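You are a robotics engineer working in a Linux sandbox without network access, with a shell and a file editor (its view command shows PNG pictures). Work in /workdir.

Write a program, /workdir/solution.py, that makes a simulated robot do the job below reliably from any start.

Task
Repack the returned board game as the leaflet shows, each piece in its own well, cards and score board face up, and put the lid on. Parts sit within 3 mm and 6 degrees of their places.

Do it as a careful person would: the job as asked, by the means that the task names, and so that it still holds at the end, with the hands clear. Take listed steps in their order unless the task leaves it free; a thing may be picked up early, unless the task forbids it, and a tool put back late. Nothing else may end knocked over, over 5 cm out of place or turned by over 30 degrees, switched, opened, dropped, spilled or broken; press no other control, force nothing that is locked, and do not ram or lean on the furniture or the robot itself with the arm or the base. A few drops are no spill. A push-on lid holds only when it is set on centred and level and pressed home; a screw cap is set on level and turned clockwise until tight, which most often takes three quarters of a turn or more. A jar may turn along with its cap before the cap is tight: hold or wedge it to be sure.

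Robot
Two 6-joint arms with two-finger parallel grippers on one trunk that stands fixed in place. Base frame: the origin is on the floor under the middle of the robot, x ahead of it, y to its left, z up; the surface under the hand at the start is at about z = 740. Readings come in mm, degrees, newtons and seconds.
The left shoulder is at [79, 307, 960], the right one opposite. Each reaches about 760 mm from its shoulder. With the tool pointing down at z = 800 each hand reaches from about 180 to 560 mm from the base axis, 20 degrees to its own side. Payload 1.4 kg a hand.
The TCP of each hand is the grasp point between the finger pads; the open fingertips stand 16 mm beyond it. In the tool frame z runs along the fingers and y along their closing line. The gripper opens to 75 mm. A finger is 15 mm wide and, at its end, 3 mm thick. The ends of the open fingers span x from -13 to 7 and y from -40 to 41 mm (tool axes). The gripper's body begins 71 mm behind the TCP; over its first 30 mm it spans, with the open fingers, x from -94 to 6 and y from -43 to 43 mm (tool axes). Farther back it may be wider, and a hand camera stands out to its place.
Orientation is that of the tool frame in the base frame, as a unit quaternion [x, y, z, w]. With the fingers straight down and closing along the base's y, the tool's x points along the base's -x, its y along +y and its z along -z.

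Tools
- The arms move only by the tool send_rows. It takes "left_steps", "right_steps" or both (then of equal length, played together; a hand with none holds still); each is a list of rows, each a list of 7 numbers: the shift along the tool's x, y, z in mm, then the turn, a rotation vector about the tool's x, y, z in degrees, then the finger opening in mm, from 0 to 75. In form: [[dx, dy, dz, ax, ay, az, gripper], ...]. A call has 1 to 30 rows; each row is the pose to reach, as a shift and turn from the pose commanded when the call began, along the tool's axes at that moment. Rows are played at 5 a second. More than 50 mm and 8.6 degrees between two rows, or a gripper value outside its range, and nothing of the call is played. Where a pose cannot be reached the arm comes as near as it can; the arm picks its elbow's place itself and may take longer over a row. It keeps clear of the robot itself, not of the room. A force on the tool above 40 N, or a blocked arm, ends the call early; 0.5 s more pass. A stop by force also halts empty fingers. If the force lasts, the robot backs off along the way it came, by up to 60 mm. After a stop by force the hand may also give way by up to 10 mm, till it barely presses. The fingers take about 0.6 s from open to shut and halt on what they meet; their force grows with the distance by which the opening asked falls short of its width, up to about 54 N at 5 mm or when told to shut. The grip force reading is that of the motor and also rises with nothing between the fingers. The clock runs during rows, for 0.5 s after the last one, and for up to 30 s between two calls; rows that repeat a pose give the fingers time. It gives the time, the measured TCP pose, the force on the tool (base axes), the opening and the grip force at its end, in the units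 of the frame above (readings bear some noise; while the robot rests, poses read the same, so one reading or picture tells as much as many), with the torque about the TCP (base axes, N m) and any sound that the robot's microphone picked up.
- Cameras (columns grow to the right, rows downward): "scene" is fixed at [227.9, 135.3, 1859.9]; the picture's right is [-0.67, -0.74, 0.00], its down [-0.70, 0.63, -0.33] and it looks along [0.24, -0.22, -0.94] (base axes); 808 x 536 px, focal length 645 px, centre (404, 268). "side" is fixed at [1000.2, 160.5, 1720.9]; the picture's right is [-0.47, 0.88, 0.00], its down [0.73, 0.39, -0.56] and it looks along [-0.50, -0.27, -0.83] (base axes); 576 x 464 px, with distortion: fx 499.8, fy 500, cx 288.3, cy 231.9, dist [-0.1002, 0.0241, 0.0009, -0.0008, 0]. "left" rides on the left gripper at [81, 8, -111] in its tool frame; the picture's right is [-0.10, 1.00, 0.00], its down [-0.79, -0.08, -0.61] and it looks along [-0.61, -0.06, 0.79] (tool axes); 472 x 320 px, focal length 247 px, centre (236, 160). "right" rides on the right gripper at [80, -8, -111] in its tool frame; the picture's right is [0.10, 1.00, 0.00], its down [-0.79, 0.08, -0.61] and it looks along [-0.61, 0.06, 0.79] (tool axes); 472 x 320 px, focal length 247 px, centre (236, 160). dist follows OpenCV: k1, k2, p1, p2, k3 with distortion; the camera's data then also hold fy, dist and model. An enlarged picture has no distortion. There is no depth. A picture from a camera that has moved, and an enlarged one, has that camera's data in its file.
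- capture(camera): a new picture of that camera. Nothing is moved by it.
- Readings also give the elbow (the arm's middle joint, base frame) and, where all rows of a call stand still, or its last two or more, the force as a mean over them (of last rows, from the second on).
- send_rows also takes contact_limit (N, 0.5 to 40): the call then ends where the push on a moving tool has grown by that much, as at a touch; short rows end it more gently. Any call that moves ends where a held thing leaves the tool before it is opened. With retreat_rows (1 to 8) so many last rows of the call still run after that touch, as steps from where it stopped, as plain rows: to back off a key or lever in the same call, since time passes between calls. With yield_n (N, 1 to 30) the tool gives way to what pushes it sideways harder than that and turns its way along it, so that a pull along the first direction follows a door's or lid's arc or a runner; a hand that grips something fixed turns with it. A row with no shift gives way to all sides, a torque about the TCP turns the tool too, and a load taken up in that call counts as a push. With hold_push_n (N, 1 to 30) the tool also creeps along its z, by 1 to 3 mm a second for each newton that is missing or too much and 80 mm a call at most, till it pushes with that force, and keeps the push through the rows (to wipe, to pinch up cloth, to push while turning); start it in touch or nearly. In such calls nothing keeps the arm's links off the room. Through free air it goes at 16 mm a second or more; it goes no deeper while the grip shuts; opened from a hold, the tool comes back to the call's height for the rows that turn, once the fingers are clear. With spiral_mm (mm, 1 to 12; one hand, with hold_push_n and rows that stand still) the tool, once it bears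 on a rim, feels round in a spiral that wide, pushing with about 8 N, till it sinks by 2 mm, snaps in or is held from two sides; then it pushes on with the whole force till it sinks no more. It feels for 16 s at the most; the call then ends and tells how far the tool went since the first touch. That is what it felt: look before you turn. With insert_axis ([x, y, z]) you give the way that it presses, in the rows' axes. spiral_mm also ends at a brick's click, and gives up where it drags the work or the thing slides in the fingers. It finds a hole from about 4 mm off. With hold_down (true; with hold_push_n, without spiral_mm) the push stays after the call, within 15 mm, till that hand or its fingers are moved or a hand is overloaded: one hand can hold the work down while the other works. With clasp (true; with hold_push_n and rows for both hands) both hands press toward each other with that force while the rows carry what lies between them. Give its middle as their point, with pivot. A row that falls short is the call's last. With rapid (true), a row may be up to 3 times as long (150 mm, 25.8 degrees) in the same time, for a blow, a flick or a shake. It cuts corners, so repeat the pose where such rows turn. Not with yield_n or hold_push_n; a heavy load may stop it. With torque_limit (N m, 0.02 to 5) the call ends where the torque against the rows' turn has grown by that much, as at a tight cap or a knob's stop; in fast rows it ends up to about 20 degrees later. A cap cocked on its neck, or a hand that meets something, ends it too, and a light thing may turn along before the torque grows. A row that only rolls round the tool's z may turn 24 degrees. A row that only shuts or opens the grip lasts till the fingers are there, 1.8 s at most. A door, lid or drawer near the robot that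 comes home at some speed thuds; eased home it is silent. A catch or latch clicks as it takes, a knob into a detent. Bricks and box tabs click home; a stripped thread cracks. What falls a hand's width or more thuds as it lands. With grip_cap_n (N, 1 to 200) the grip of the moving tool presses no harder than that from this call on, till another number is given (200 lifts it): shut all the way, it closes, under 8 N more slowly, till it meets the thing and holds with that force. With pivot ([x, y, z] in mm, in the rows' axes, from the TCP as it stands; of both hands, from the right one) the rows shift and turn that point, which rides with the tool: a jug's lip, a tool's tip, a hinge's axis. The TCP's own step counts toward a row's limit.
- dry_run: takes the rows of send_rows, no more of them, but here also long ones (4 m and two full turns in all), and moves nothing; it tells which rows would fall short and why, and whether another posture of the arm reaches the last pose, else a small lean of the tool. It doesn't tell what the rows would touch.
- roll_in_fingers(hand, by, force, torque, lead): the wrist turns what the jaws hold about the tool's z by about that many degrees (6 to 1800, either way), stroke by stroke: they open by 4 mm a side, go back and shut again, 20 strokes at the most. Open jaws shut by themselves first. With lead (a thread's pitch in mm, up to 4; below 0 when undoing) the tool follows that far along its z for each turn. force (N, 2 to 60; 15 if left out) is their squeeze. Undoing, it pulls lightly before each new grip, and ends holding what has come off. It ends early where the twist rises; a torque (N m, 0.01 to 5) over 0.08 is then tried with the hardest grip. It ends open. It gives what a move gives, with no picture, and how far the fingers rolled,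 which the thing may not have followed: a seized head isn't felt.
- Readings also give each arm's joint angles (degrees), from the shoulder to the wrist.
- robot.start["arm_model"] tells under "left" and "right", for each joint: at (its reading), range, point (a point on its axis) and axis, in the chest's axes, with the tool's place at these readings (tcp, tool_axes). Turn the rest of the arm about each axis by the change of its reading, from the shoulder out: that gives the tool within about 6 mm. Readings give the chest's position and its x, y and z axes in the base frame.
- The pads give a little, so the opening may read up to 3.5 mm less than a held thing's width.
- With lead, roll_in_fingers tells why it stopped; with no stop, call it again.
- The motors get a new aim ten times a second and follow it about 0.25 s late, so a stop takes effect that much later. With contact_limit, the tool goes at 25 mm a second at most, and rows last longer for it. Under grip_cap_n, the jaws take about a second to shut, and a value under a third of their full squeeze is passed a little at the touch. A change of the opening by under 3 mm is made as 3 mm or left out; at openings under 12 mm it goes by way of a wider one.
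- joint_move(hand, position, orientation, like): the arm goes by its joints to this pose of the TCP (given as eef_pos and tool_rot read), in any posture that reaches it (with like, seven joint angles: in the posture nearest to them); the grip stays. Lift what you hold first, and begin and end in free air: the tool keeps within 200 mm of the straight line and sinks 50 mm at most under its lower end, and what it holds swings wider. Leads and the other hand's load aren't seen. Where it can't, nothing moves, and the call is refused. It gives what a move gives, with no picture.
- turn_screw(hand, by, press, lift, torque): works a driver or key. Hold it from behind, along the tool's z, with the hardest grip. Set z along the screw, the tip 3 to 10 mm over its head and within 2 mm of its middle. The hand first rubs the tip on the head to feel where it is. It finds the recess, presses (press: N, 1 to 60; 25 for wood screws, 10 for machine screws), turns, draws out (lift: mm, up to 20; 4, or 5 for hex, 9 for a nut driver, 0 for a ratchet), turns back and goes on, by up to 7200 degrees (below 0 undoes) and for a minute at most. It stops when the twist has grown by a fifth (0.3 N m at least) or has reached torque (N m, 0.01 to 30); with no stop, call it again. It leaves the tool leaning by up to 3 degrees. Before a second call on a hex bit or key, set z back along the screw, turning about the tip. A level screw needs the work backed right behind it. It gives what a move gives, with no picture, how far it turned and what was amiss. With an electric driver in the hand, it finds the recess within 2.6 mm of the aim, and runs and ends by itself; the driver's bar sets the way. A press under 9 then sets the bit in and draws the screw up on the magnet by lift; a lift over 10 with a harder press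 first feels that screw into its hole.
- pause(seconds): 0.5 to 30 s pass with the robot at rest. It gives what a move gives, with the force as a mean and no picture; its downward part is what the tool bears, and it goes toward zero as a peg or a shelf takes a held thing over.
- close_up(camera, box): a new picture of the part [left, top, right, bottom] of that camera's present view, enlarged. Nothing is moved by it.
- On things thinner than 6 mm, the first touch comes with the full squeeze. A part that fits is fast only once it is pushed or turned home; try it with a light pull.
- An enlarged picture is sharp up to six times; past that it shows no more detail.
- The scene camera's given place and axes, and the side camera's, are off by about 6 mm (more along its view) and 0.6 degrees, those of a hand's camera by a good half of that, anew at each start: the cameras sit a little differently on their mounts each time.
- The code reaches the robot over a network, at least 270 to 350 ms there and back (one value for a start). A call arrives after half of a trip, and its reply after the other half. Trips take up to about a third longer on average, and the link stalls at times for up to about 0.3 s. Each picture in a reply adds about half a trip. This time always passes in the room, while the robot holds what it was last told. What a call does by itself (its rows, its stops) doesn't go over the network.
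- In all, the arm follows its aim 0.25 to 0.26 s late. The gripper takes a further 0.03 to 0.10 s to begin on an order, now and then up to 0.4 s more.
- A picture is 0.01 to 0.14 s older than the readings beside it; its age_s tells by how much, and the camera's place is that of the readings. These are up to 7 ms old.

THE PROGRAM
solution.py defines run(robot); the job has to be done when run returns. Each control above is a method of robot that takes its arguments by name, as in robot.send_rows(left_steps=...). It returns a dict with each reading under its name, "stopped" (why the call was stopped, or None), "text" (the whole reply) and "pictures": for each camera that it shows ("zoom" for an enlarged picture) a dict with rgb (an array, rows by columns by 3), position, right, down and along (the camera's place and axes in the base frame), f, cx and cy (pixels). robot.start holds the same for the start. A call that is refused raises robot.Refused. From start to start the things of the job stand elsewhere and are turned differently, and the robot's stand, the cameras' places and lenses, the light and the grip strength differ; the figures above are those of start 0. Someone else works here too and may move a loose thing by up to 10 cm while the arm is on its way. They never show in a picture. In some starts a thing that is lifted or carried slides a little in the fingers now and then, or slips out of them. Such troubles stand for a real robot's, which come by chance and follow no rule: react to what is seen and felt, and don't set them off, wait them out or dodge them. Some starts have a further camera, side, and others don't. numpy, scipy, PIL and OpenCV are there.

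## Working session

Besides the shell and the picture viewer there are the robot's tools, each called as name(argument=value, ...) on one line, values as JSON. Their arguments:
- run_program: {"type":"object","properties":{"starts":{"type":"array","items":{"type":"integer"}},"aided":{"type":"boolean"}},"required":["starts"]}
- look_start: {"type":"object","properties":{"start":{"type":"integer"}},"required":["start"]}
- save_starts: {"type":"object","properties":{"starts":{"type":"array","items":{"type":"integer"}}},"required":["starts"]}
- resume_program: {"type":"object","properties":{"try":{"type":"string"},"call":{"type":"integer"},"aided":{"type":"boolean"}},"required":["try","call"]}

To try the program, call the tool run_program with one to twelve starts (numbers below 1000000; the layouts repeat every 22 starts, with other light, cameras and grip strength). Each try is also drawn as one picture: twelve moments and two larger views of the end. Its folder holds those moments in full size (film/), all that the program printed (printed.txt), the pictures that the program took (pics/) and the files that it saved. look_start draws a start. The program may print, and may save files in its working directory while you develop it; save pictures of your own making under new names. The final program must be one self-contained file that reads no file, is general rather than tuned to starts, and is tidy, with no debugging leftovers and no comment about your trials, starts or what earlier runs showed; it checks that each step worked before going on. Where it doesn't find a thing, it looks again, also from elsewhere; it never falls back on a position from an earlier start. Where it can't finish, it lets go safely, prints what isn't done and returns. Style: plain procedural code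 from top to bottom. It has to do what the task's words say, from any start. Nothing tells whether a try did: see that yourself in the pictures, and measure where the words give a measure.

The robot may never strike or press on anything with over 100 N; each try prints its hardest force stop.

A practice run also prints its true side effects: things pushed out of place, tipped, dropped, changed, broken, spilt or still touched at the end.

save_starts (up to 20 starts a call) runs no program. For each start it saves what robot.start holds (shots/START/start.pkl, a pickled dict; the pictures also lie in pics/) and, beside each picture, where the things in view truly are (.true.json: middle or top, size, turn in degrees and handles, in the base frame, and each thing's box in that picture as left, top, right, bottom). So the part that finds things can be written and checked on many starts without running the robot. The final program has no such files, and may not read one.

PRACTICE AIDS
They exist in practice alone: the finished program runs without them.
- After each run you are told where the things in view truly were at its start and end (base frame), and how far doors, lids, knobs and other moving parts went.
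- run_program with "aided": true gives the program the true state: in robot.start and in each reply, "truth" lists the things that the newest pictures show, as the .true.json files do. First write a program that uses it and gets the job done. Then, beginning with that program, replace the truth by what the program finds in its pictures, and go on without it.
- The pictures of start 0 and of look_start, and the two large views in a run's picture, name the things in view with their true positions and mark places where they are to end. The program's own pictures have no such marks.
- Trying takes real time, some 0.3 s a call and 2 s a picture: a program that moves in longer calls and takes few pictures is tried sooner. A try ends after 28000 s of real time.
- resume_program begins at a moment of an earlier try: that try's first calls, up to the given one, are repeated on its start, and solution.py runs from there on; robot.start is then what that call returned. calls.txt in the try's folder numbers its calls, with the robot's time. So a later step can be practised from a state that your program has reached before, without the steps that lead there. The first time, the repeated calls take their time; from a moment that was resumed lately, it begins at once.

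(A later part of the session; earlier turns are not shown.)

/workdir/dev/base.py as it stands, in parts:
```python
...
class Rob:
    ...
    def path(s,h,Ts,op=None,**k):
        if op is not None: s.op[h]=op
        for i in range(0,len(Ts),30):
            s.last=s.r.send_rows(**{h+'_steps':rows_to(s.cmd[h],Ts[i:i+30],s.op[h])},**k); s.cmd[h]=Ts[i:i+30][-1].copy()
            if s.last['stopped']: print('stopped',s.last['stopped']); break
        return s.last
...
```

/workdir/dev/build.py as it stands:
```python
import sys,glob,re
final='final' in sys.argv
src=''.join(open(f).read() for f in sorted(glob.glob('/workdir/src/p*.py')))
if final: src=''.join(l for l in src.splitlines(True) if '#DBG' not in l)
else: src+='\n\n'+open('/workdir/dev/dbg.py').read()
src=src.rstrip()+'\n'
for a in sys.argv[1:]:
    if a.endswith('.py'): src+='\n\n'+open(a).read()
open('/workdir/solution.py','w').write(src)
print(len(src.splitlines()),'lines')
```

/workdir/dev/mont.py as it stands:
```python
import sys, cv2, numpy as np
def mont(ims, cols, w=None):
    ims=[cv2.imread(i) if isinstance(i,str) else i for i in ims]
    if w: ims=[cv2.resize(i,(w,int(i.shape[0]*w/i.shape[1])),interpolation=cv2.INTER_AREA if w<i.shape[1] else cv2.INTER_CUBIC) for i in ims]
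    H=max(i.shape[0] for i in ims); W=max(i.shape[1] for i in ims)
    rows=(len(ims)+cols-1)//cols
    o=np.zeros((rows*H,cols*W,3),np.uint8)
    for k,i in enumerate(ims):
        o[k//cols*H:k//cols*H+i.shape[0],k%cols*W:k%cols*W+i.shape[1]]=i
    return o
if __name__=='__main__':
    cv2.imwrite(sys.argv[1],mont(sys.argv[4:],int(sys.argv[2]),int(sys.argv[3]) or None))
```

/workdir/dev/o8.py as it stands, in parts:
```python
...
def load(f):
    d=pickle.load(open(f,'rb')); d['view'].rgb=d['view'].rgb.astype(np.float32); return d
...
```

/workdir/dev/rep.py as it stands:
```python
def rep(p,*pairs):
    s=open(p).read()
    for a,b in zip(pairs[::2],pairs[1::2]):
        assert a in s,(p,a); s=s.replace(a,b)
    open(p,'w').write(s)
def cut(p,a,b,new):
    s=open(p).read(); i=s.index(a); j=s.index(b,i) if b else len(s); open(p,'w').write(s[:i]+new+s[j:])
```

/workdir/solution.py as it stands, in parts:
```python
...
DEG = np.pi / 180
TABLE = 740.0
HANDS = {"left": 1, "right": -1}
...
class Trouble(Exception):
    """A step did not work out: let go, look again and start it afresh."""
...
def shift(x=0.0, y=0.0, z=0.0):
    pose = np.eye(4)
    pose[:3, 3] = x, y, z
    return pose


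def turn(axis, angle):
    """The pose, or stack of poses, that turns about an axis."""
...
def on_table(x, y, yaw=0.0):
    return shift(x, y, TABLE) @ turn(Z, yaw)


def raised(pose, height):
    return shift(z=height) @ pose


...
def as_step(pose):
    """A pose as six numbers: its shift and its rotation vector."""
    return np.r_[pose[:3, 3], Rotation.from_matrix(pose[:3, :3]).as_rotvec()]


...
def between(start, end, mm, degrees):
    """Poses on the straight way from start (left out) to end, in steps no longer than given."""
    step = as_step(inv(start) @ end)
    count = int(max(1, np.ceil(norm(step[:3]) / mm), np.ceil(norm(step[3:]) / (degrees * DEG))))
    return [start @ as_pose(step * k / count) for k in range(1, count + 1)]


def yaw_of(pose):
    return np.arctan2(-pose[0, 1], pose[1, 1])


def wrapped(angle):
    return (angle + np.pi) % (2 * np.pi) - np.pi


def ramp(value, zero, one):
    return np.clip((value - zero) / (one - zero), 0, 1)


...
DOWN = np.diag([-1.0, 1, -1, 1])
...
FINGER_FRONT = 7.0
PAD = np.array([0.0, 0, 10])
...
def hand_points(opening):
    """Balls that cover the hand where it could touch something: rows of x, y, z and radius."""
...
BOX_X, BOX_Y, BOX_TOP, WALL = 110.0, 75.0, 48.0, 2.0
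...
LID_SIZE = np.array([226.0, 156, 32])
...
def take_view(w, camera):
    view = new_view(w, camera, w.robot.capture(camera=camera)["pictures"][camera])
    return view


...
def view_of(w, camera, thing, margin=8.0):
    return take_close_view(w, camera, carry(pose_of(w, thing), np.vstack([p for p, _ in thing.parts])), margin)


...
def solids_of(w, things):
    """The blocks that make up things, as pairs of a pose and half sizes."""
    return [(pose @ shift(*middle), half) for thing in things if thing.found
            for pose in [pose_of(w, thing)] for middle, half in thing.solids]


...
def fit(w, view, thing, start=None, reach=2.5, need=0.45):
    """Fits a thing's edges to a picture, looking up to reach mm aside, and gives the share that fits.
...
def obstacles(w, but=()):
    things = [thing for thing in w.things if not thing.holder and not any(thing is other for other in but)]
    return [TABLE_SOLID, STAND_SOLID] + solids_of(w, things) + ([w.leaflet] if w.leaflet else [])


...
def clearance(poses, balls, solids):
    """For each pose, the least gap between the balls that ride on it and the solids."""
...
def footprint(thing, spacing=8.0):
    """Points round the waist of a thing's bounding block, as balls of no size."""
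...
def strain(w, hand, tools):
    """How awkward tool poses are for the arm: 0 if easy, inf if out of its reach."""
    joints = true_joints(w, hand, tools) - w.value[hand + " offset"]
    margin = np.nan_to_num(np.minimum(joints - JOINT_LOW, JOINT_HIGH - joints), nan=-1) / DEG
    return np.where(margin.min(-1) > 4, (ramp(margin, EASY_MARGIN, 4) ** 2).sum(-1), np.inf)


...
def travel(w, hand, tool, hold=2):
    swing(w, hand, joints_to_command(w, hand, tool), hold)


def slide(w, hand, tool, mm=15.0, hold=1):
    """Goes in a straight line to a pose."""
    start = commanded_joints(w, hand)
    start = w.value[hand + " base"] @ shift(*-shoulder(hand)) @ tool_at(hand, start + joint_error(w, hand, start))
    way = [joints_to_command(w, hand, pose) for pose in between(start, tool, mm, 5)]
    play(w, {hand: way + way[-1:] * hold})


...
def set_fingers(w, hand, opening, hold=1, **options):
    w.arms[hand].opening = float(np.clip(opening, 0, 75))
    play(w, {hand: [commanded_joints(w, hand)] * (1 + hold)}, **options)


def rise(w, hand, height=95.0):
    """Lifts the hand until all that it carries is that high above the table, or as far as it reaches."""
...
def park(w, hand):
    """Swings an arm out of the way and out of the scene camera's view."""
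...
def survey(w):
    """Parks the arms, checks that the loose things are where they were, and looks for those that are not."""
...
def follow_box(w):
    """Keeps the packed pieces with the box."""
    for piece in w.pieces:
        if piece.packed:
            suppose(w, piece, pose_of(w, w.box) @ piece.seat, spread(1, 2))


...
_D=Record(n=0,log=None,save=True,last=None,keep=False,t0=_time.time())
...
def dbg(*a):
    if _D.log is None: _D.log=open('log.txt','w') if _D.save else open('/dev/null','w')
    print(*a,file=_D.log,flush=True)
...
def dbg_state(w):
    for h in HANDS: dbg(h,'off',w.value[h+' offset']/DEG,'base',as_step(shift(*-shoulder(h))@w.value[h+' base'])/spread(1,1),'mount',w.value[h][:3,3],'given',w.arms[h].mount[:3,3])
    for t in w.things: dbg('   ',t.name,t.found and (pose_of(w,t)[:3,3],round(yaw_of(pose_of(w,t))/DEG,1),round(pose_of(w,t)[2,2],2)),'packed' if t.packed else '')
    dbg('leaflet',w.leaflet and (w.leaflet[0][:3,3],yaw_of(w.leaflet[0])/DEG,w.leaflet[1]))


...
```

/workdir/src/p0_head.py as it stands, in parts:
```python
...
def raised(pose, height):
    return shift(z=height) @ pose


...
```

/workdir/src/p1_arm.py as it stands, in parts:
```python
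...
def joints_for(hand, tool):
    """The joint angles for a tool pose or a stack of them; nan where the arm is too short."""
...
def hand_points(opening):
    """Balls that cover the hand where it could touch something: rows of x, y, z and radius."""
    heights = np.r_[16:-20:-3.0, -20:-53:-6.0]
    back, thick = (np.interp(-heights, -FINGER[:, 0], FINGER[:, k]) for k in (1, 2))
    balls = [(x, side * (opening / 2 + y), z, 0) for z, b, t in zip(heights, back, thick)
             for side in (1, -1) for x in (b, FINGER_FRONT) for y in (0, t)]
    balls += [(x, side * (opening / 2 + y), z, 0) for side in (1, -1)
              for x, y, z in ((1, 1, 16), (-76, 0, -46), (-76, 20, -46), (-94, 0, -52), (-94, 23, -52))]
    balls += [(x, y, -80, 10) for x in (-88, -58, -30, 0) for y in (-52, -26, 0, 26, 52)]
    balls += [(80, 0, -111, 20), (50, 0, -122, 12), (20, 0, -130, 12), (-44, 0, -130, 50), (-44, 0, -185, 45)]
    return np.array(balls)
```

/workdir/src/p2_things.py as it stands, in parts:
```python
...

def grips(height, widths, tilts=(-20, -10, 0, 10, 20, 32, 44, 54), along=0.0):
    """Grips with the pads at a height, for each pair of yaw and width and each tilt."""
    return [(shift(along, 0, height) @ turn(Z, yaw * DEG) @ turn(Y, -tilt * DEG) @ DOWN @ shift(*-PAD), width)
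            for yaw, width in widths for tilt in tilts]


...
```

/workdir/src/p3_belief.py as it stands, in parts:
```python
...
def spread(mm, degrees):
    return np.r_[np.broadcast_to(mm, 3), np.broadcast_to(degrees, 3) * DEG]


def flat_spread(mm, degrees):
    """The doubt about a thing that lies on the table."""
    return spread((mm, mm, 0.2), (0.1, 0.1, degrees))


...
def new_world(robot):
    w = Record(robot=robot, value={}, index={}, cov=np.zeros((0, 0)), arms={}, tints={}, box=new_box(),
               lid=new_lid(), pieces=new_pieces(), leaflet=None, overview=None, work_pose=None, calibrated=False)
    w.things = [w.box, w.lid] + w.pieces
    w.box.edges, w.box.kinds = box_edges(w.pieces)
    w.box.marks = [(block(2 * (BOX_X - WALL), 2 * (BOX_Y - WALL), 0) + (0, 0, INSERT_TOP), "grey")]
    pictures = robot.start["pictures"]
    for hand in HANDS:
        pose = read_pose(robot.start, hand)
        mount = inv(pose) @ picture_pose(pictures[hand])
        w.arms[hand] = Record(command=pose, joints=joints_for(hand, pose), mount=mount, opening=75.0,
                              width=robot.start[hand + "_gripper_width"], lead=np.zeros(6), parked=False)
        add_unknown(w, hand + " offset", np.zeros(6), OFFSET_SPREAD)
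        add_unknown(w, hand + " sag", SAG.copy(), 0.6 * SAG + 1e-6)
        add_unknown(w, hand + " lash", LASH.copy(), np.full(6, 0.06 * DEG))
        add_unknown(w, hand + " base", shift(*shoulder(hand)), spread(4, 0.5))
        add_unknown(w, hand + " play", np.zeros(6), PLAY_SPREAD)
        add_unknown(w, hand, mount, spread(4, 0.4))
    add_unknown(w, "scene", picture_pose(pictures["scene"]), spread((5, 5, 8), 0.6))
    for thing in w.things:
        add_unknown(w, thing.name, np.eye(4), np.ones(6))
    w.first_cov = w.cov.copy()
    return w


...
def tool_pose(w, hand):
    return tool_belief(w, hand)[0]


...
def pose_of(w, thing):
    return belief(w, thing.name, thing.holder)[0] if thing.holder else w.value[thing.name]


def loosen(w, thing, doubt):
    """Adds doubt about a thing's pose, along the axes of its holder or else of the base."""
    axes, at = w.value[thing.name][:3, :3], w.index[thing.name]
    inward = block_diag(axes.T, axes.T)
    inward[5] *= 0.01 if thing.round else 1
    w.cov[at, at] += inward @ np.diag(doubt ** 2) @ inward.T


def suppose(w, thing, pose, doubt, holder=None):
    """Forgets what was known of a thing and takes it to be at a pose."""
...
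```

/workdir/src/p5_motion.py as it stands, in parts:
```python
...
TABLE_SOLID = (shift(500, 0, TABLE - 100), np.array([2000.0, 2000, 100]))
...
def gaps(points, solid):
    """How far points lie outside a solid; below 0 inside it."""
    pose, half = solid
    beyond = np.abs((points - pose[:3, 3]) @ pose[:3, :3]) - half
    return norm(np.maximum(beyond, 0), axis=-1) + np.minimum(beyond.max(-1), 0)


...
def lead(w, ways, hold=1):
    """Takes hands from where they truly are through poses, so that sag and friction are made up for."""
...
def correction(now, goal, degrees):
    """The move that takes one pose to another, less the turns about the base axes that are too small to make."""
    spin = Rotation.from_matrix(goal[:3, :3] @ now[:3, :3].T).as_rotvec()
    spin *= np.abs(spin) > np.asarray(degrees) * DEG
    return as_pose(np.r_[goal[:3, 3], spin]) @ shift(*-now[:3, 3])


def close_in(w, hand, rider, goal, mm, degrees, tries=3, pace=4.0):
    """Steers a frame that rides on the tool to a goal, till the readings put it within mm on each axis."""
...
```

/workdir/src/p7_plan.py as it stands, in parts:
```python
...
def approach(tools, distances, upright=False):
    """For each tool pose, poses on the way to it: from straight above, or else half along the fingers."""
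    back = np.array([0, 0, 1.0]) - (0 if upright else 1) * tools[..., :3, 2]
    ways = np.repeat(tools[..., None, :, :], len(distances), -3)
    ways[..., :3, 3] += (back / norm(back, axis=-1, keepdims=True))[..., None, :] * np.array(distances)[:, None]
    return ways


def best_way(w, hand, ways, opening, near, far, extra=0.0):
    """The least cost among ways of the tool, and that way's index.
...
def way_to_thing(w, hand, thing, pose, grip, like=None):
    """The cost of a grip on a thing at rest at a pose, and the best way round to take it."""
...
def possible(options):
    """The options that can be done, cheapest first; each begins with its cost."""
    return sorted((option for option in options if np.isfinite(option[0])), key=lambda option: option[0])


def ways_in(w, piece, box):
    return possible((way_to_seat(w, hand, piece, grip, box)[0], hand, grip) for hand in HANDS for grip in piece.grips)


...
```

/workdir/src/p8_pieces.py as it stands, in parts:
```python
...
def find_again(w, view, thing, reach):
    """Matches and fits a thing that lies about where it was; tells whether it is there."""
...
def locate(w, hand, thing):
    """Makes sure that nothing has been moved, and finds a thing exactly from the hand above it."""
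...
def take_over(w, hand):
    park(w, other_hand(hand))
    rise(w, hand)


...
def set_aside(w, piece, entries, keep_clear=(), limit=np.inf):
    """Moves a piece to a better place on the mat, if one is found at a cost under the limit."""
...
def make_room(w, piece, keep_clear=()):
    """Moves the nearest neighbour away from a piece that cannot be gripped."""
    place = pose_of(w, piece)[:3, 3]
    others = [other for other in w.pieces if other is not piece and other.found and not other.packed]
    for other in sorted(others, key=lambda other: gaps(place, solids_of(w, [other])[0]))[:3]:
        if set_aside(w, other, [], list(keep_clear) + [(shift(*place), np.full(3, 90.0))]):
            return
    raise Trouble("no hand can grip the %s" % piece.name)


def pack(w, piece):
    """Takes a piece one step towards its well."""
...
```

```bash
cd /workdir; cat > src/p9_box.py <<'E'


# ---------------------------------------------------------------- pulling the box within reach

WORK_PLACES = [(x, y) for x in (310, 340) for y in (0, 40, -40, 80, -80)]
# In which part of its way the box is shifted, and in which it is turned.
TIMINGS = [((0, 1), (0, 1)), ((0, 0.5), (0.5, 1)), ((0.5, 1), (0, 0.5)), ((0, 0.7), (0.3, 1)), ((0, 1), (0.5, 0.95))]


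def work_yaw(w):
    """The box is turned as the lid lies, so that the lid need not be."""
    if w.work_yaw is None:
        w.work_yaw = np.round(yaw_of(pose_of(w, w.lid)) / (90 * DEG)) * 90 * DEG
    return w.work_yaw


def box_is_placed(w):
    pose, slack = pose_of(w, w.box), 25 if any(piece.packed for piece in w.pieces) else 10
    return (abs(pose[0, 3] - 325) < 15 + slack and abs(pose[1, 3]) < 80 + slack
            and abs(wrapped(yaw_of(pose) - work_yaw(w))) < 0.6 * slack * DEG)


def ground_way(start, place, spin, timing=TIMINGS[0], count=50):
    share = np.linspace(0, 1, count)
    way = turn(Z, spin * ramp(share, *timing[1])) @ shift(*-start[:3, 3]) @ start
    way[:, :3, 3] = start[:3, 3] + np.r_[place - start[:2, 3], 0] * ramp(share, *timing[0])[:, None]
    return way


def is_hit(thing, way, solids, margin):
    """Whether a thing that is dragged along a way comes nearer to solids than the margin, and than it is."""
    gap = clearance(way, footprint(thing), solids)
    return gap.min() < min(margin, gap[0] - 1)


def box_ways(w):
    """Ways of the box to a work place, each with its cost and the pieces that stand in it."""
    start = pose_of(w, w.box)
    spin = wrapped(work_yaw(w) - yaw_of(start))
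    fixed = solids_of(w, [w.lid]) + [w.leaflet]
    options = []
    for spin in [spin] + [spin - np.copysign(2 * np.pi, spin)] * int(abs(spin) > 110 * DEG):
        for x, y in WORK_PLACES:
            for timing in TIMINGS:
                way = ground_way(start, np.array([x, y]), spin, timing)
                blockers = [piece for piece in w.pieces
                            if not piece.packed and is_hit(w.box, way, solids_of(w, [piece]), 13)]
                cost = 3 * len(blockers) + 20 * is_hit(w.box, way, fixed, 8) + abs(spin) / 2
                options.append((cost + (x - 310) / 30 + (y / 60) ** 2 + 0.1 * TIMINGS.index(timing), way, blockers))
    return possible(options)


def dragging_plan(w, thing, way, grips, opening):
    """The hand and the grip that take a thing farthest along a way, and how many of its poses they reach."""
    options = []
    for hand in HANDS:
        costs = strain(w, hand, way @ np.array(grips)[:, None])
        for grip, cost in zip(grips, costs):
            reached = int(np.argmin(np.r_[np.isfinite(cost), False]))
            if reached:
                options += [(cost[:end].max() + 2 * (1 + grip[2, 2]) + 8 * (1 - end / len(way)), hand, grip, end)
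                            for end in {reached, reached * 4 // 5, reached // 2} if end > len(way) / 8]
    held = [thing] + [piece for piece in w.pieces if piece.packed and thing is w.box]
    others, balls = obstacles(w, held), hand_points(opening)
    for _, hand, grip, end in possible(options)[:150]:
        tools = way[:end] @ grip
        ways = approach(tools[[0, -1]], REACH_IN)
        if (np.isfinite(strain(w, hand, ways)).all() and clearance(ways[0], balls, solids_of(w, held)).min() > -0.5
                and clearance(np.concatenate([tools, *ways]), balls, others).min() > 6):
            return hand, grip, end
    return None


def drag_box(w, way, hand, grip):
    take_over(w, hand)
    w.arms[hand].opening = 20.0
    travel(w, hand, approach(way[0] @ grip, [90])[0])
    locate(w, hand, w.box)
    for distance in (22, 0):
        goal = approach(pose_of(w, w.box) @ grip, [distance])[0]
        close_in(w, hand, shift(*PAD), goal @ shift(*PAD), 1.5, 2, pace=8)
        if distance:
            see(w, hand, w.box)
    set_fingers(w, hand, 0, 3, grip_cap_n=45)
    tools = [tool_pose(w, hand)]
    for pose in way[:0:-4][::-1]:
        tools += between(tools[-1], pose @ grip, 10, 4)
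    suppose(w, w.box, way[-1], flat_spread(8, 5))
    lead(w, {hand: tools[1:]}, 2)
    close_in(w, hand, inv(grip), way[-1], (5, 5, 50), (90, 90, 2), 2)
    moved = tool_pose(w, hand) @ inv(grip)
    suppose(w, w.box, on_table(*moved[:2, 3], yaw_of(moved)), flat_spread(6, 4))
    follow_box(w)
    set_fingers(w, hand, 20, 2)
    slide(w, hand, approach(tool_pose(w, hand), [75])[0], 10)
    locate(w, hand, w.box)
    follow_box(w)


def place_box(w):
    """Takes the box one step towards a place that both hands reach well."""
    for cost, way, blockers in box_ways(w)[:25]:
        dbg("BOX", round(cost, 1), way[-1][:2, 3], [b.name for b in blockers])  #DBG
        if blockers:
            swept = [(raised(pose, 20), w.box.size / 2 + 8) for pose in way[::-5]]
            for piece in blockers:
                if set_aside(w, piece, ways_in(w, piece, way[-1]), swept):
                    return
            return make_room(w, blockers[0], swept)
        plan = dragging_plan(w, w.box, way, [grip for grip, _ in w.box.grips], 20)
        if plan:
            hand, grip, end = plan
            dbg("DRAG", hand, end, grip[:3, 3], np.degrees(np.arccos(-grip[2, 2])).round())  #DBG
            return drag_box(w, way[:end], hand, grip)
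    make_room(w, w.box)


# ---------------------------------------------------------------- the lid

SQUEEZE = 15.0
LID_HALF_HEIGHT = LID_SIZE[2] / 2


def clasp_tip(hand):
    """The outer edge of the inner fingertip, with which a wide open hand bears on the lid's side."""
    return np.array([1, -40.4 * HANDS[hand], 16])


def clasp_grip(w, hand, tilt, gap):
    """The tool's pose in the lid's frame, with its fingertip a gap away from the lid's side."""
    side = HANDS[hand]
    across = turn(Z, 90 * DEG - work_yaw(w))
    half = np.abs(across[:2, 0]) @ LID_SIZE[:2] / 2
    return (across @ shift(side * (half + gap), 0, 8) @ turn(Y, 10 * DEG * side) @ turn(Z, -90 * DEG)
            @ turn(Y, -tilt * DEG) @ DOWN @ shift(*-clasp_tip(hand)))


def clasp_plan(w, lid):
    """The cost of lifting the lid from a pose onto the box between both hands, and each hand's tilt."""
    seat = pose_of(w, w.box) @ w.lid.seat
    poses = np.array([lid, raised(lid, 90), raised(seat, 70), seat])
    total, tilts = 0, {}
    for hand in HANDS:
        options = []
        for tilt in (12, 0, 22):
            tools = np.concatenate([poses @ clasp_grip(w, hand, tilt, gap) for gap in (18, -SQUEEZE)])
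            cost = strain(w, hand, tools).max() + 0.02 * abs(tilt - 12)
            if np.isfinite(cost) and clearance(tools[:2], hand_points(75), solids_of(w, [w.box]) + [w.leaflet]).min() > 8:
                options.append((cost, tilt))
        cost, tilts[hand] = min(options, default=(np.inf, 0))
        total += cost
    return total, tilts


def top_grips(reaches=(0, 30)):
    """Tool poses in the lid's frame with both open fingertips on its top."""
    return [turn(Z, yaw) @ shift(-reach, 0, LID_HALF_HEIGHT) @ turn(Y, -tilt * DEG) @ DOWN @ shift(-FINGER_FRONT, 0, -16)
            for yaw in around(16) for reach in reaches for tilt in (10 + reach / 3, 25 + reach / 3, 38 + reach / 3)]


def pull_lid(w):
    """Slides the lid, by its top, to where both hands can lift it."""
    start = pose_of(w, w.lid)
    spin = wrapped(work_yaw(w) - yaw_of(start))
    fixed = solids_of(w, [w.box]) + [w.leaflet]
    options = []
    for x in range(340, 581, 30):
        for y in range(-260, 261, 40):
            way = ground_way(start, np.array([x, y]), spin, count=24)
            cost = clasp_plan(w, way[-1])[0]
            if np.isfinite(cost) and not is_hit(w.lid, way, fixed, 16):
                options.append((cost + norm((way[-1] - start)[:2, 3]) / 300, way))
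    for cost, way in possible(options)[:8]:
        plan = dragging_plan(w, w.lid, way, top_grips(), 75)
        if plan:
            break
    else:
        raise Trouble("no hand can pull the lid within reach")
    hand, grip, end = plan
    dbg("PULL", round(cost, 1), hand, end, way[-1][:2, 3], np.degrees(np.arccos(-grip[2, 2])).round())  #DBG
    take_over(w, hand)
    w.arms[hand].opening = 75.0
    travel(w, hand, approach(start @ grip, REACH_IN)[-1])
    locate(w, hand, w.lid)
    close_in(w, hand, np.eye(4), raised(pose_of(w, w.lid) @ grip, 3), 3, 2, pace=8)
    tools = [tool_pose(w, hand)]
    for pose in (pose_of(w, w.lid), way[end - 1]):
        tools += between(tools[-1], raised(pose @ grip, -14), 5 if len(tools) == 1 else 8, 3)
    w.lid.found = False
    lead(w, {hand: tools[1:]}, 3)
    moved = tool_pose(w, hand) @ inv(grip)
    suppose(w, w.lid, on_table(*moved[:2, 3], yaw_of(moved)) @ w.lid.rests[0], flat_spread(15, 8))
    slide(w, hand, approach(tool_pose(w, hand), [75])[0], 10)
    park(w, hand)
    w.lid.found = find_again(w, view_of(w, "scene", w.lid, 50), w.lid, 45)


def pair_pose(w):
    """A frame between the two fingertips that clasp the lid."""
    left, right = (tool_pose(w, hand) @ shift(*clasp_tip(hand)) for hand in HANDS)
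    across = (left - right)[:3, 3]
    ahead = np.cross(across, (left + right)[:3, 2])
    axes = np.stack([across, ahead, np.cross(across, ahead)], 1)
    pose = shift(*(left + right)[:3, 3] / 2)
    pose[:3, :3] = axes / norm(axes, axis=0)
    return pose


def move_lid(w, goal, pace, degrees=(0.4, 0.4, 0.12)):
    """Carries the clasped lid to a pose."""
    start, held = pose_of(w, w.lid), inv(pair_pose(w)) @ pose_of(w, w.lid)
    way = between(start, correction(start, goal, degrees) @ start, pace, 1.5)
    lead(w, {hand: [pose @ inv(start) @ tool_pose(w, hand) for pose in way] for hand in HANDS}, 2)
    suppose(w, w.lid, pair_pose(w) @ held, spread(0.6 + 0.03 * norm((goal - start)[:3, 3]), 0.3 + 0.03 * len(way)))


def see_lid(w):
    """Looks at the lid and the box with all cameras, and gives the lid's shift and turn from its seat."""
    seen = 0
    for camera in ("left", "right", "scene"):
        view = take_view(w, camera) if camera in HANDS else view_of(w, camera, w.lid, 15)
        fit(w, view, w.box, reach=3, need=0.6)
        seen += fit(w, view, w.lid, reach=4, need=0.55) >= 0.55
    if seen < 2:
        raise Trouble("the lid is not where it should be")
    off = as_step(inv(pose_of(w, w.box) @ w.lid.seat) @ pose_of(w, w.lid)) / spread(1, 1)
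    dbg("LID", off, [w.arms[h].force for h in HANDS])  #DBG
    return off


def clasp_lid(w, tilts):
    for hand in HANDS:
        w.arms[hand].opening = 75.0
        rise(w, hand)
        travel(w, hand, raised(pose_of(w, w.lid) @ clasp_grip(w, hand, tilts[hand], 18), 75))
        locate(w, hand, w.lid)
    for hand in HANDS:
        tip = shift(*clasp_tip(hand))
        for gap, height in ((14, 12), (6, 0)):
            goal = raised(pose_of(w, w.lid) @ clasp_grip(w, hand, tilts[hand], gap), height)
            close_in(w, hand, tip, goal @ tip, 1.5, 1, pace=8)
            if height:
                see(w, hand, w.lid)
    lead(w, {hand: [pose_of(w, w.lid) @ clasp_grip(w, hand, tilts[hand], gap) for gap in np.linspace(5, -SQUEEZE, 10)]
             for hand in HANDS}, 2)
    w.clasped = True
    loosen(w, w.lid, flat_spread(3, 1))
    see_lid(w)


def unclasp_lid(w):
    """Moves the hands apart and up."""
    outward = pair_pose(w)[:3, 0]
    w.clasped = False
    for move in (lambda side: shift(*outward * side * (SQUEEZE + 12)), lambda side: shift(z=70)):
        lead(w, {hand: between(tool_pose(w, hand), move(side) @ tool_pose(w, hand), 4, 2) for hand, side in HANDS.items()})


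def lift_lid_on(w, tilts):
    def above_rim(height):
        return raised(pose_of(w, w.box) @ w.lid.seat, 2 * LID_HALF_HEIGHT - WALL + height)

    for hand in HANDS:
        park(w, hand)
    see(w, "scene", w.box, 20)
    clasp_lid(w, tilts)
    lying = pose_of(w, w.lid)
    for _ in range(2):
        move_lid(w, raised(lying, TABLE + CARRY_HEIGHT + 10 + LID_HALF_HEIGHT - lying[2, 3]), 6)
    see_lid(w)
    move_lid(w, above_rim(24), 8)
    move_lid(w, above_rim(9), 4)
    rim = 2 * LID_HALF_HEIGHT - WALL
    for _ in range(6):
        for _ in range(6):
            off = see_lid(w)
            if np.abs(off[:2]).max() + 2 * abs(off[5]) < 0.7 and off[2] < rim + 5 and np.abs(off[3:5]).max() < 0.8:
                break
            move_lid(w, above_rim(3), 2)
        for height in (0, -3, -7):
            move_lid(w, above_rim(height), 1.5)
        off = see_lid(w)
        if off[2] < rim - 3 and np.abs(off[3:5]).max() < 2:
            break
        move_lid(w, raised(pose_of(w, w.lid), 12), 3)
    else:
        raise Trouble("the lid does not go over the box")
    for height in (-15, -23, -rim):
        move_lid(w, above_rim(height), 2, 1.5)
    see_lid(w)  #DBG
    unclasp_lid(w)
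    suppose(w, w.lid, pose_of(w, w.lid), spread((1, 1, 5), 1.5))


def press_lid(w):
    """Presses the lid home with two fingertips, and looks whether it is."""
    lid = pose_of(w, w.lid)
    plans = [(*best_way(w, hand, approach(lid @ np.array(top_grips([0])), REACH_IN), 75, [], obstacles(w, w.things)), hand)
             for hand in HANDS]
    _, k, hand = min(plans)
    grip = top_grips([0])[k]
    take_over(w, hand)
    travel(w, hand, approach(lid @ grip, REACH_IN)[-1])
    see(w, hand, w.lid)
    close_in(w, hand, np.eye(4), raised(pose_of(w, w.lid) @ grip, 2), 2, 2, pace=8)
    tool = tool_pose(w, hand)
    lead(w, {hand: between(tool, raised(pose_of(w, w.box) @ w.lid.seat @ grip, -25), 3, 2)}, 4)
    dbg("PRESS", w.arms[hand].force, (tool - tool_pose(w, hand))[:3, 3])  #DBG
    slide(w, hand, approach(tool, REACH_IN)[-1], 8)
    suppose(w, w.lid, pose_of(w, w.box) @ w.lid.seat, spread((1, 1, 4), 1.5))
    off = see_lid(w)
    w.lid.packed = abs(off[2]) < 2.5 and np.abs(off[3:]).max() < 1.2


def close_box(w):
    """Takes the lid one step towards its place on the box."""
    cost, tilts = clasp_plan(w, pose_of(w, w.lid))
    dbg("CLASP", round(cost, 1), tilts, pose_of(w, w.lid)[:3, 3], yaw_of(pose_of(w, w.lid)) / DEG)  #DBG
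    if cost > 1 + w.lid.tries / 2:
        return pull_lid(w)
    lift_lid_on(w, tilts)
    press_lid(w)
E
cat > src/pz_run.py <<'E'


# ---------------------------------------------------------------- the job

def let_go(w):
    """Puts down whatever the hands hold."""
    if w.clasped:
        unclasp_lid(w)
        w.lid.found = False
    for hand, arm in w.arms.items():
        for piece in w.pieces:
            if piece.holder == hand:
                pose = pose_of(w, piece)
                suppose(w, piece, pose, spread(5, 5))
                piece.found = False
        if arm.opening == 0:
            set_fingers(w, hand, arm.width + 12, 2)


def next_step(w):
    """Does the first thing that is still to do."""
    missing = [thing.name for thing in w.things if not thing.found]
    if missing:
        raise Trouble("not found: " + ", ".join(missing))
    if not box_is_placed(w):
        w.box.tries += 1
        return place_box(w)
    for piece in w.pieces:
        if not piece.packed:
            piece.tries += 1
            return pack(w, piece)
    w.lid.tries += 1
    close_box(w)


def run(robot):
    w = new_world(robot)
    troubles, look_round = 0, True
    while not w.lid.packed and troubles < 4 and max(thing.tries for thing in w.things) < 12:
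        try:
            if look_round:
                let_go(w)
                survey(w)
                dbg_state(w)  #DBG
            look_round = False
            next_step(w)
        except Trouble as trouble:
            print("Trouble: %s." % trouble)
            dbg("TROUBLE", trouble)  #DBG
            troubles, look_round = troubles + 1, True
    let_go(w)
    for hand in HANDS:
        park(w, hand)
    left = [thing.name for thing in w.pieces + [w.lid] if not thing.packed]
    print("Not done: %s." % ", ".join(left) if left else "The game is packed and its lid is on.")
E
sed -i 's/work_pose=None, calibrated=False)/work_yaw=None,\n               calibrated=False, clasped=False)/' src/p3_belief.py
cat > dev/fake.py <<'E'
"""planning-only test: things are teleported"""
import sys,pickle,time; sys.path[:0]=['/workdir','/workdir/dev']
from solution import *
import solution as S, lay
from mont import mont
S._D.save=False
class Fake:
    def __init__(s,st): s.start=st
def world(s,rng=None):
    st=pickle.load(open(f'/workdir/shots/{s%22}/start.pkl','rb')); w=new_world(Fake(st)); L=list(lay.LAY[s%22]); w.leaflet=shift(876,0,890),np.array([150.,226,150])
    for t in w.things:
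        key={'cards':'pack'}.get(t.name.split()[-1],t.name.split()[-1]); x=[x for x in L if x['name'].endswith(key)][0]; L.remove(x)
        suppose(w,t,on_table(*x['centre'][:2],x['yaw']*DEG)@t.rests[0],flat_spread(1,1))
    return w
log=[]
def tilt(T): return '%+d'%(np.degrees(np.arcsin(-T[2,0])))
def pick_up(w,h,p,g):
    c,P=way_to_thing(w,h,p,pose_of(w,p),g); log.append('%s:%s%s'%(p.name[:3],h[0],tilt(P@g[0]))); p.g=g
def put_down(w,h,p,P): log.append('>'); suppose(w,p,P,flat_spread(1,1))
def insert(w,h,p): p.packed=True; follow_box(w)
def drag_box(w,way,h,g): log.append('DRAG%s%d'%(h[0],len(way))); suppose(w,w.box,way[-1],flat_spread(1,1))
def lift_lid_on(w,t): log.append('LID %.1f %s'%(clasp_plan(w,pose_of(w,w.lid))[0],list(t.values()))); w.lid.packed=True
class Pulled(Exception): pass
_dp=S.dragging_plan
def dp(w,t,way,g,o):
    r=_dp(w,t,way,g,o)
    if r and t is w.lid: suppose(w,t,way[r[2]-1],flat_spread(1,1)); log.append('PULL%s%d %s'%(r[0][0],r[2],way[r[2]-1][:2,3].round())); raise Pulled
    return r
S.pick_up,S.put_down,S.insert,S.drag_box,S.lift_lid_on,S.press_lid,S.dragging_plan=pick_up,put_down,insert,drag_box,lift_lid_on,(lambda w:0),dp
if __name__=='__main__':
  for s in map(int,sys.argv[1:]):
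    w=world(s); log.clear(); t0=time.time()
    try:
        for k in range(40):
            try: next_step(w)
            except Pulled: pass
            if w.lid.packed: break
        else: log.append('LOOP')
    except Trouble as e: log.append('TROUBLE '+str(e))
    print(s,'%.0fs'%(time.time()-t0),pose_of(w,w.box)[:2,3].round(),' '.join(log).replace(' >','>')[:420],flush=True)
E
python dev/build.py; export OMP_NUM_THREADS=1 OPENBLAS_NUM_THREADS=1; (timeout 500 python dev/fake.py 0 1 2 > /tmp/a 2>&1 & timeout 500 python dev/fake.py 3 4 5 > /tmp/b 2>&1; wait; tail -n 8 /tmp/a /tmp/b)
```

```text
2036 lines
==> /tmp/a <==
0 15s [310.   0.] fir:r+0> DRAGr46 DRAGl50 ora:r+44> ora:r+0 pur:l+0 tub:l+0 tim:l-45> tim:l+0 fir:r+0 sec:r+10 gre:l+0 red:l+0 blu:l+32> blu:l+0 yel:l-10 sco:r+0 PULLr24 [ 490. -140.] LID 0.5 [12, 0]
1 14s [310. -40.] fir:r+0> sec:r+0> yel:l+0> DRAGr50 ora:l+10 pur:l+0 tub:l+20 tim:l+54> tim:l+0 fir:r-10 sec:r-10 gre:l+0 red:l+0 blu:l+0 yel:l+0 sco:r+0 PULLr24 [ 490. -140.] LID 0.5 [12, 0]
2 11s [310.   0.] gre:l+0> red:l+0> DRAGl22 DRAGl50 ora:l+20 pur:l+0 tub:r+0 tim:l+54> tim:l+0 fir:l-10 sec:l+20 gre:l+0 red:l+0 blu:l+0 yel:l+0 sco:r+0 PULLr24 [ 490. -140.] LID 0.5 [12, 0]

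==> /tmp/b <==
3 19s [310.   0.] DRAGr50 red:l+32> fir:l+10> blu:l+0> tub:l+20> tub:l+0> tub:l+0> tub:l+0> tub:l+0> tub:l+0> tub:l+0> tub:l+0> tub:l+0> tub:l+0> tub:l+0> tub:l+0> tub:l+0> tub:l+0> tub:l+0> tub:l+0> tub:l+0> tub:l+0> tub:l+0> tub:l+0> tub:l+0> tub:l+0> tub:l+0> tub:l+0> tub:l+0> tub:l+0> tub:l+0> tub:l+0> tub:l+0> tub:l+0> tub:l+0> tub:l+0> tub:l+0> tub:l+0> tub:l+0> tub:l+0> LOOP
4 11s [310. -80.] tub:l+0> DRAGr50 ora:l+0 pur:l+10 tub:r-10 tim:l+54> tim:l+10 fir:r+44> fir:r-10 sec:l+44> sec:l+10 gre:l+20 red:l+0 blu:l-10 yel:l+0 sco:r+0> sco:r+0 PULLr24 [ 490. -140.] LID 0.5 [12, 0]
5 7s [310.   0.] sco:r+10> DRAGr50 ora:l+0 pur:l+0 tub:l+20 tim:l-45> tim:l+0 fir:l-10 sec:l-10 gre:l+32> gre:l+0 red:l+0 blu:l+32> blu:l+0 yel:l+0 sco:r+0 PULLr24 [ 490. -140.] LID 0.5 [12, 0]
```

```bash
cd /workdir; export OMP_NUM_THREADS=1 OPENBLAS_NUM_THREADS=1; (timeout 550 python dev/fake.py $(seq 6 13) > /tmp/a 2>&1 & timeout 550 python dev/fake.py $(seq 14 21) > /tmp/b 2>&1; wait; cat /tmp/a /tmp/b | sed 's/ [a-z]*:[lr][-+][012]*0\( \|$\)/ /g; s/ [a-z]*:[lr][-+][012]*0\( \|$\)/ /g' | cut -c1-230); cat > /tmp/t.py <<'E'
import sys; sys.path[:0]=['/workdir/dev']
from fake import *
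w=world(3); p=w.pieces[0]; P=pose_of(w,p); print(P[:3,3],yaw_of(P)/DEG)
for h in HANDS:
  for g,wd in p.grips:
    for T in P@p.turns@g:
        q=joints_for(h,T)
        if np.isfinite(q).all(): print(h,wd,tilt(T),(q/DEG).round(),strain(w,h,approach(T,REACH_IN)),[round(clearance(approach(T,REACH_IN),hand_points(min(75,wd+14)),[s]).min()) for s in (TABLE_SOLID,w.leaflet,solids_of(w,[w.lid])[0])])
E
python /tmp/t.py
```

```text
6 13s [310. -80.] gre:r+0> DRAGr50 pur:l+32> tub:r+44> tim:l-45> gre:r+0 yel:l+44> sco:r+0> PULLr24 [ 490. -140.] LID 0.5 [12, 0]
7 13s [310. -40.] sec:r+0> red:r+0> DRAGr50 ora:l+44> tim:l+54> gre:l-10 sco:r-10 PULLr24 [ 490. -140.] LID 0.5 [12, 0]
8 13s [310.   0.] tim:l+54> DRAGr50 pur:l+32> tub:l+32> sec:l+0 red:r+54> sco:r+0 PULLr24 [ 490. -140.] LID 0.5 [12, 0]
9 7s [310.   0.] DRAGr50 tub:l+32> tim:l+54> fir:r+32> red:r+44> sco:r+0> PULLr24 [ 490. -140.] LID 0.5 [12, 0]
10 4s [310. -80.] DRAGr50 ora:r+44> tim:l+54> gre:l-10 sco:r+0 TROUBLE no hand can pull the lid within reach
11 13s [310.  40.] sec:l+10> gre:l+0> blu:r+20> DRAGl50 ora:l+32> pur:l+44> tim:l+54> gre:l+0 sco:r+0 PULLr24 [ 430. -220.] LID 0.5 [12, 0]
12 5s [310. -40.] DRAGl50 tim:l-45> sec:l+44> gre:l+32> red:l+32> yel:l+44> PULLr24 [ 490. -140.] LID 0.5 [12, 0]
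13 35s [310.   0.] DRAGr50 gre:l+32> red:l+0> red:l+0> red:l+0> red:l+0> red:l+0> red:l+0> red:l+0> red:l+0> red:l+0> red:l+0> red:l+0> red:l+0> red:l+0> red:l+0> red:l+0> red:l+0> red:l+0> red:l+0> red:l+0> red:l+0> red:l+0> red:
14 30s [310.   0.] ora:r+10> red:l+0> blu:r+20> sco:r-10> DRAGl46 DRAGl50 tim:l-45> gre:l+32> yel:l-10 PULLr24 [ 490. -140.] LID 0.5 [12, 0]
15 5s [310.   0.] DRAGr50 tim:l+54> gre:l+20 red:l+54> sco:r+0 PULLr24 [ 490. -140.] LID 0.5 [12, 0]
16 23s [310.   0.] blu:l+0> DRAGr50 tim:l+54> fir:r+44> gre:l+44> yel:l+0> gre:l+0> gre:l+0> gre:l+0> gre:l+0> gre:l+0> gre:l+0> gre:l+0> gre:l+0> gre:l+0> gre:l+0> gre:l+0> gre:l+0> gre:l+0> gre:l+0> gre:l+0> gre:l+0> gre:l+0> gr
17 6s [310. -80.] DRAGl50 ora:r+44> pur:l+32> tim:l+54> gre:l+0 yel:l+44> sco:r+20> PULLr24 [550. -20.] LID 1.0 [12, 12]
18 7s [310. -80.] DRAGl50 pur:l+32> tim:l+54> gre:l+0 red:l+44> sco:r+0 PULLr24 [ 490. -140.] LID 0.5 [12, 0]
19 9s [310.   0.] sec:l+0> DRAGr50 ora:l+32> tim:r+54> gre:l+0 sco:r+0 PULLr24 [ 490. -140.] LID 0.5 [12, 0]
20 14s [310. -80.] sec:l+0> red:r+0> sco:r+0> DRAGr50 tub:r+44> tim:l+54> gre:l+0 yel:r+44> PULLr24 [ 490. -140.] LID 0.5 [12, 0]
21 27s [310.   0.] sec:l+0> sco:r+0> DRAGl28 DRAGr50 tim:l+32> gre:l+0> blu:l-10> pur:l+10> tub:l+0> fir:l+0> tub:l+0> tub:l+0> tub:l+0> tub:l+0> tub:l+0> tub:l+0> tub:l+0> tub:l+0> tub:l+0> tub:l+0> tub:l+0> tub:l+0> tub:l+0> tub
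[656.  28. 749.] 31.0
left 66 +54 [ 18.  74.  51.  10.  58. -27.] [0. 0. 0. 0. 0.] [0, 16, 50]
right 45 +54 [28. 73. 54. -1. 88. -2.] [0. 0. 0. 0. 0.] [0, 39, -12]
```

```bash
cd /workdir; python - <<'E'
import sys; sys.path.insert(0,'/workdir/dev')
from rep import *
rep('src/p1_arm.py','(80, 0, -111, 20)','(80, 0, -113, 16)')
rep('src/p2_things.py','tilts=(-20, -10, 0, 10, 20, 32, 44, 54), along=0.0','tilts=(-20, -10, 0, 10, 20, 32, 42, 49, 54.5, 58.5)','shift(along, 0, height)','shift(z=height)')
rep('src/p9_box.py','''# In which part of its way the box is shifted, and in which it is turned.
TIMINGS = [((0, 1), (0, 1)), ((0, 0.5), (0.5, 1)), ((0.5, 1), (0, 0.5)), ((0, 0.7), (0.3, 1)), ((0, 1), (0.5, 0.95))]''',
'''# In which parts of its way a thing is shifted along x, shifted along y, and turned.
TIMINGS = [((0, 1), (0, 1), (0, 1)), ((0, 0.6), (0.4, 1), (0, 1)), ((0, 0.5), (0, 0.5), (0.5, 1)),
           ((0.5, 1), (0.5, 1), (0, 0.5)), ((0, 0.7), (0, 0.7), (0.3, 1)), ((0, 1), (0, 1), (0.5, 0.95))]''',
'''timing=TIMINGS[0], count=50):
    share = np.linspace(0, 1, count)
    way = turn(Z, spin * ramp(share, *timing[1])) @ shift(*-start[:3, 3]) @ start
    way[:, :3, 3] = start[:3, 3] + np.r_[place - start[:2, 3], 0] * ramp(share, *timing[0])[:, None]
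''','''timing):
    shares = ramp(np.linspace(0, 1, 50)[:, None], *np.transpose(timing))
    way = turn(Z, spin * shares[:, 2]) @ shift(*-start[:3, 3]) @ start
    way[:, :3, 3] = start[:3, 3] + np.r_[place - start[:2, 3], 0] * shares
''','''            way = ground_way(start, np.array([x, y]), spin, count=24)
            cost = clasp_plan(w, way[-1])[0]
            if np.isfinite(cost) and not is_hit(w.lid, way, fixed, 16):
                options.append((cost + norm((way[-1] - start)[:2, 3]) / 300, way))
''','''            ways = [ground_way(start, np.array([x, y]), spin, timing) for timing in TIMINGS[:2]]
            cost = clasp_plan(w, ways[0][-1])[0] + norm((x, y) - start[:2, 3]) / 300
            options += [(cost, way) for way in ways if np.isfinite(cost) and not is_hit(w.lid, way, fixed, 16)][:1]
''','''    for pose in (pose_of(w, w.lid), way[end - 1]):
''','''    for pose in [pose_of(w, w.lid), *way[end - 1:6:-7][::-1]]:
''')
rep('src/p8_pieces.py','''    others = [other for other in w.pieces if other is not piece and other.found and not other.packed]
    for other in sorted(others, key=lambda other: gaps(place, solids_of(w, [other])[0]))[:3]:
        if set_aside(w, other, [], list(keep_clear) + [(shift(*place), np.full(3, 90.0))]):
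''','''    others = possible((gaps(place, solids_of(w, [other])[0]), other) for other in w.pieces
                      if other is not piece and not other.packed)
    for distance, other in others:
        if distance < 190 and set_aside(w, other, [], list(keep_clear) + [(shift(*place), np.full(3, 190.0))]):
''')
E
python dev/build.py; cat > dev/f.sh <<'E'
export OMP_NUM_THREADS=1 OPENBLAS_NUM_THREADS=1; cd /workdir
(timeout 550 python dev/fake.py $1 > /tmp/a 2>&1 & timeout 550 python dev/fake.py $2 > /tmp/b 2>&1; wait; cat /tmp/a /tmp/b | sed 's/ [a-z]*:[lr][-+][012]*0 / /g; s/ [a-z]*:[lr][-+][012]*0 / /g;s/ [a-z]*:[lr][-+][012]*0 / /g' | cut -c1-230)
E
sh dev/f.sh "3 10 13" "16 21"
```

```text
2037 lines
3 8s [310.   0.] DRAGr50 red:l+32> ora:l+54> tim:l+54> sco:r-10 PULLr50 [ 520. -100.] LID 0.5 [12, 12]
10 5s [310. -40.] DRAGr50 ora:r+49> tim:l+54> sco:r+0 TROUBLE no hand can pull the lid within reach
13 4s [310.   0.] DRAGr50 gre:l+32> TROUBLE no hand can grip the tub
16 8s [310.   0.] blu:l+0> DRAGr50 tim:l+54> fir:r+42> gre:l+42> TROUBLE no hand can grip the second die
21 22s [310.   0.] yel:r+0> sco:r+10> DRAGl32 DRAGl50 tim:l+32> ora:l+54> tim:l-45> sco:r+0 PULLr50 [ 490. -140.] LID 0.5 [12, 0]
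```

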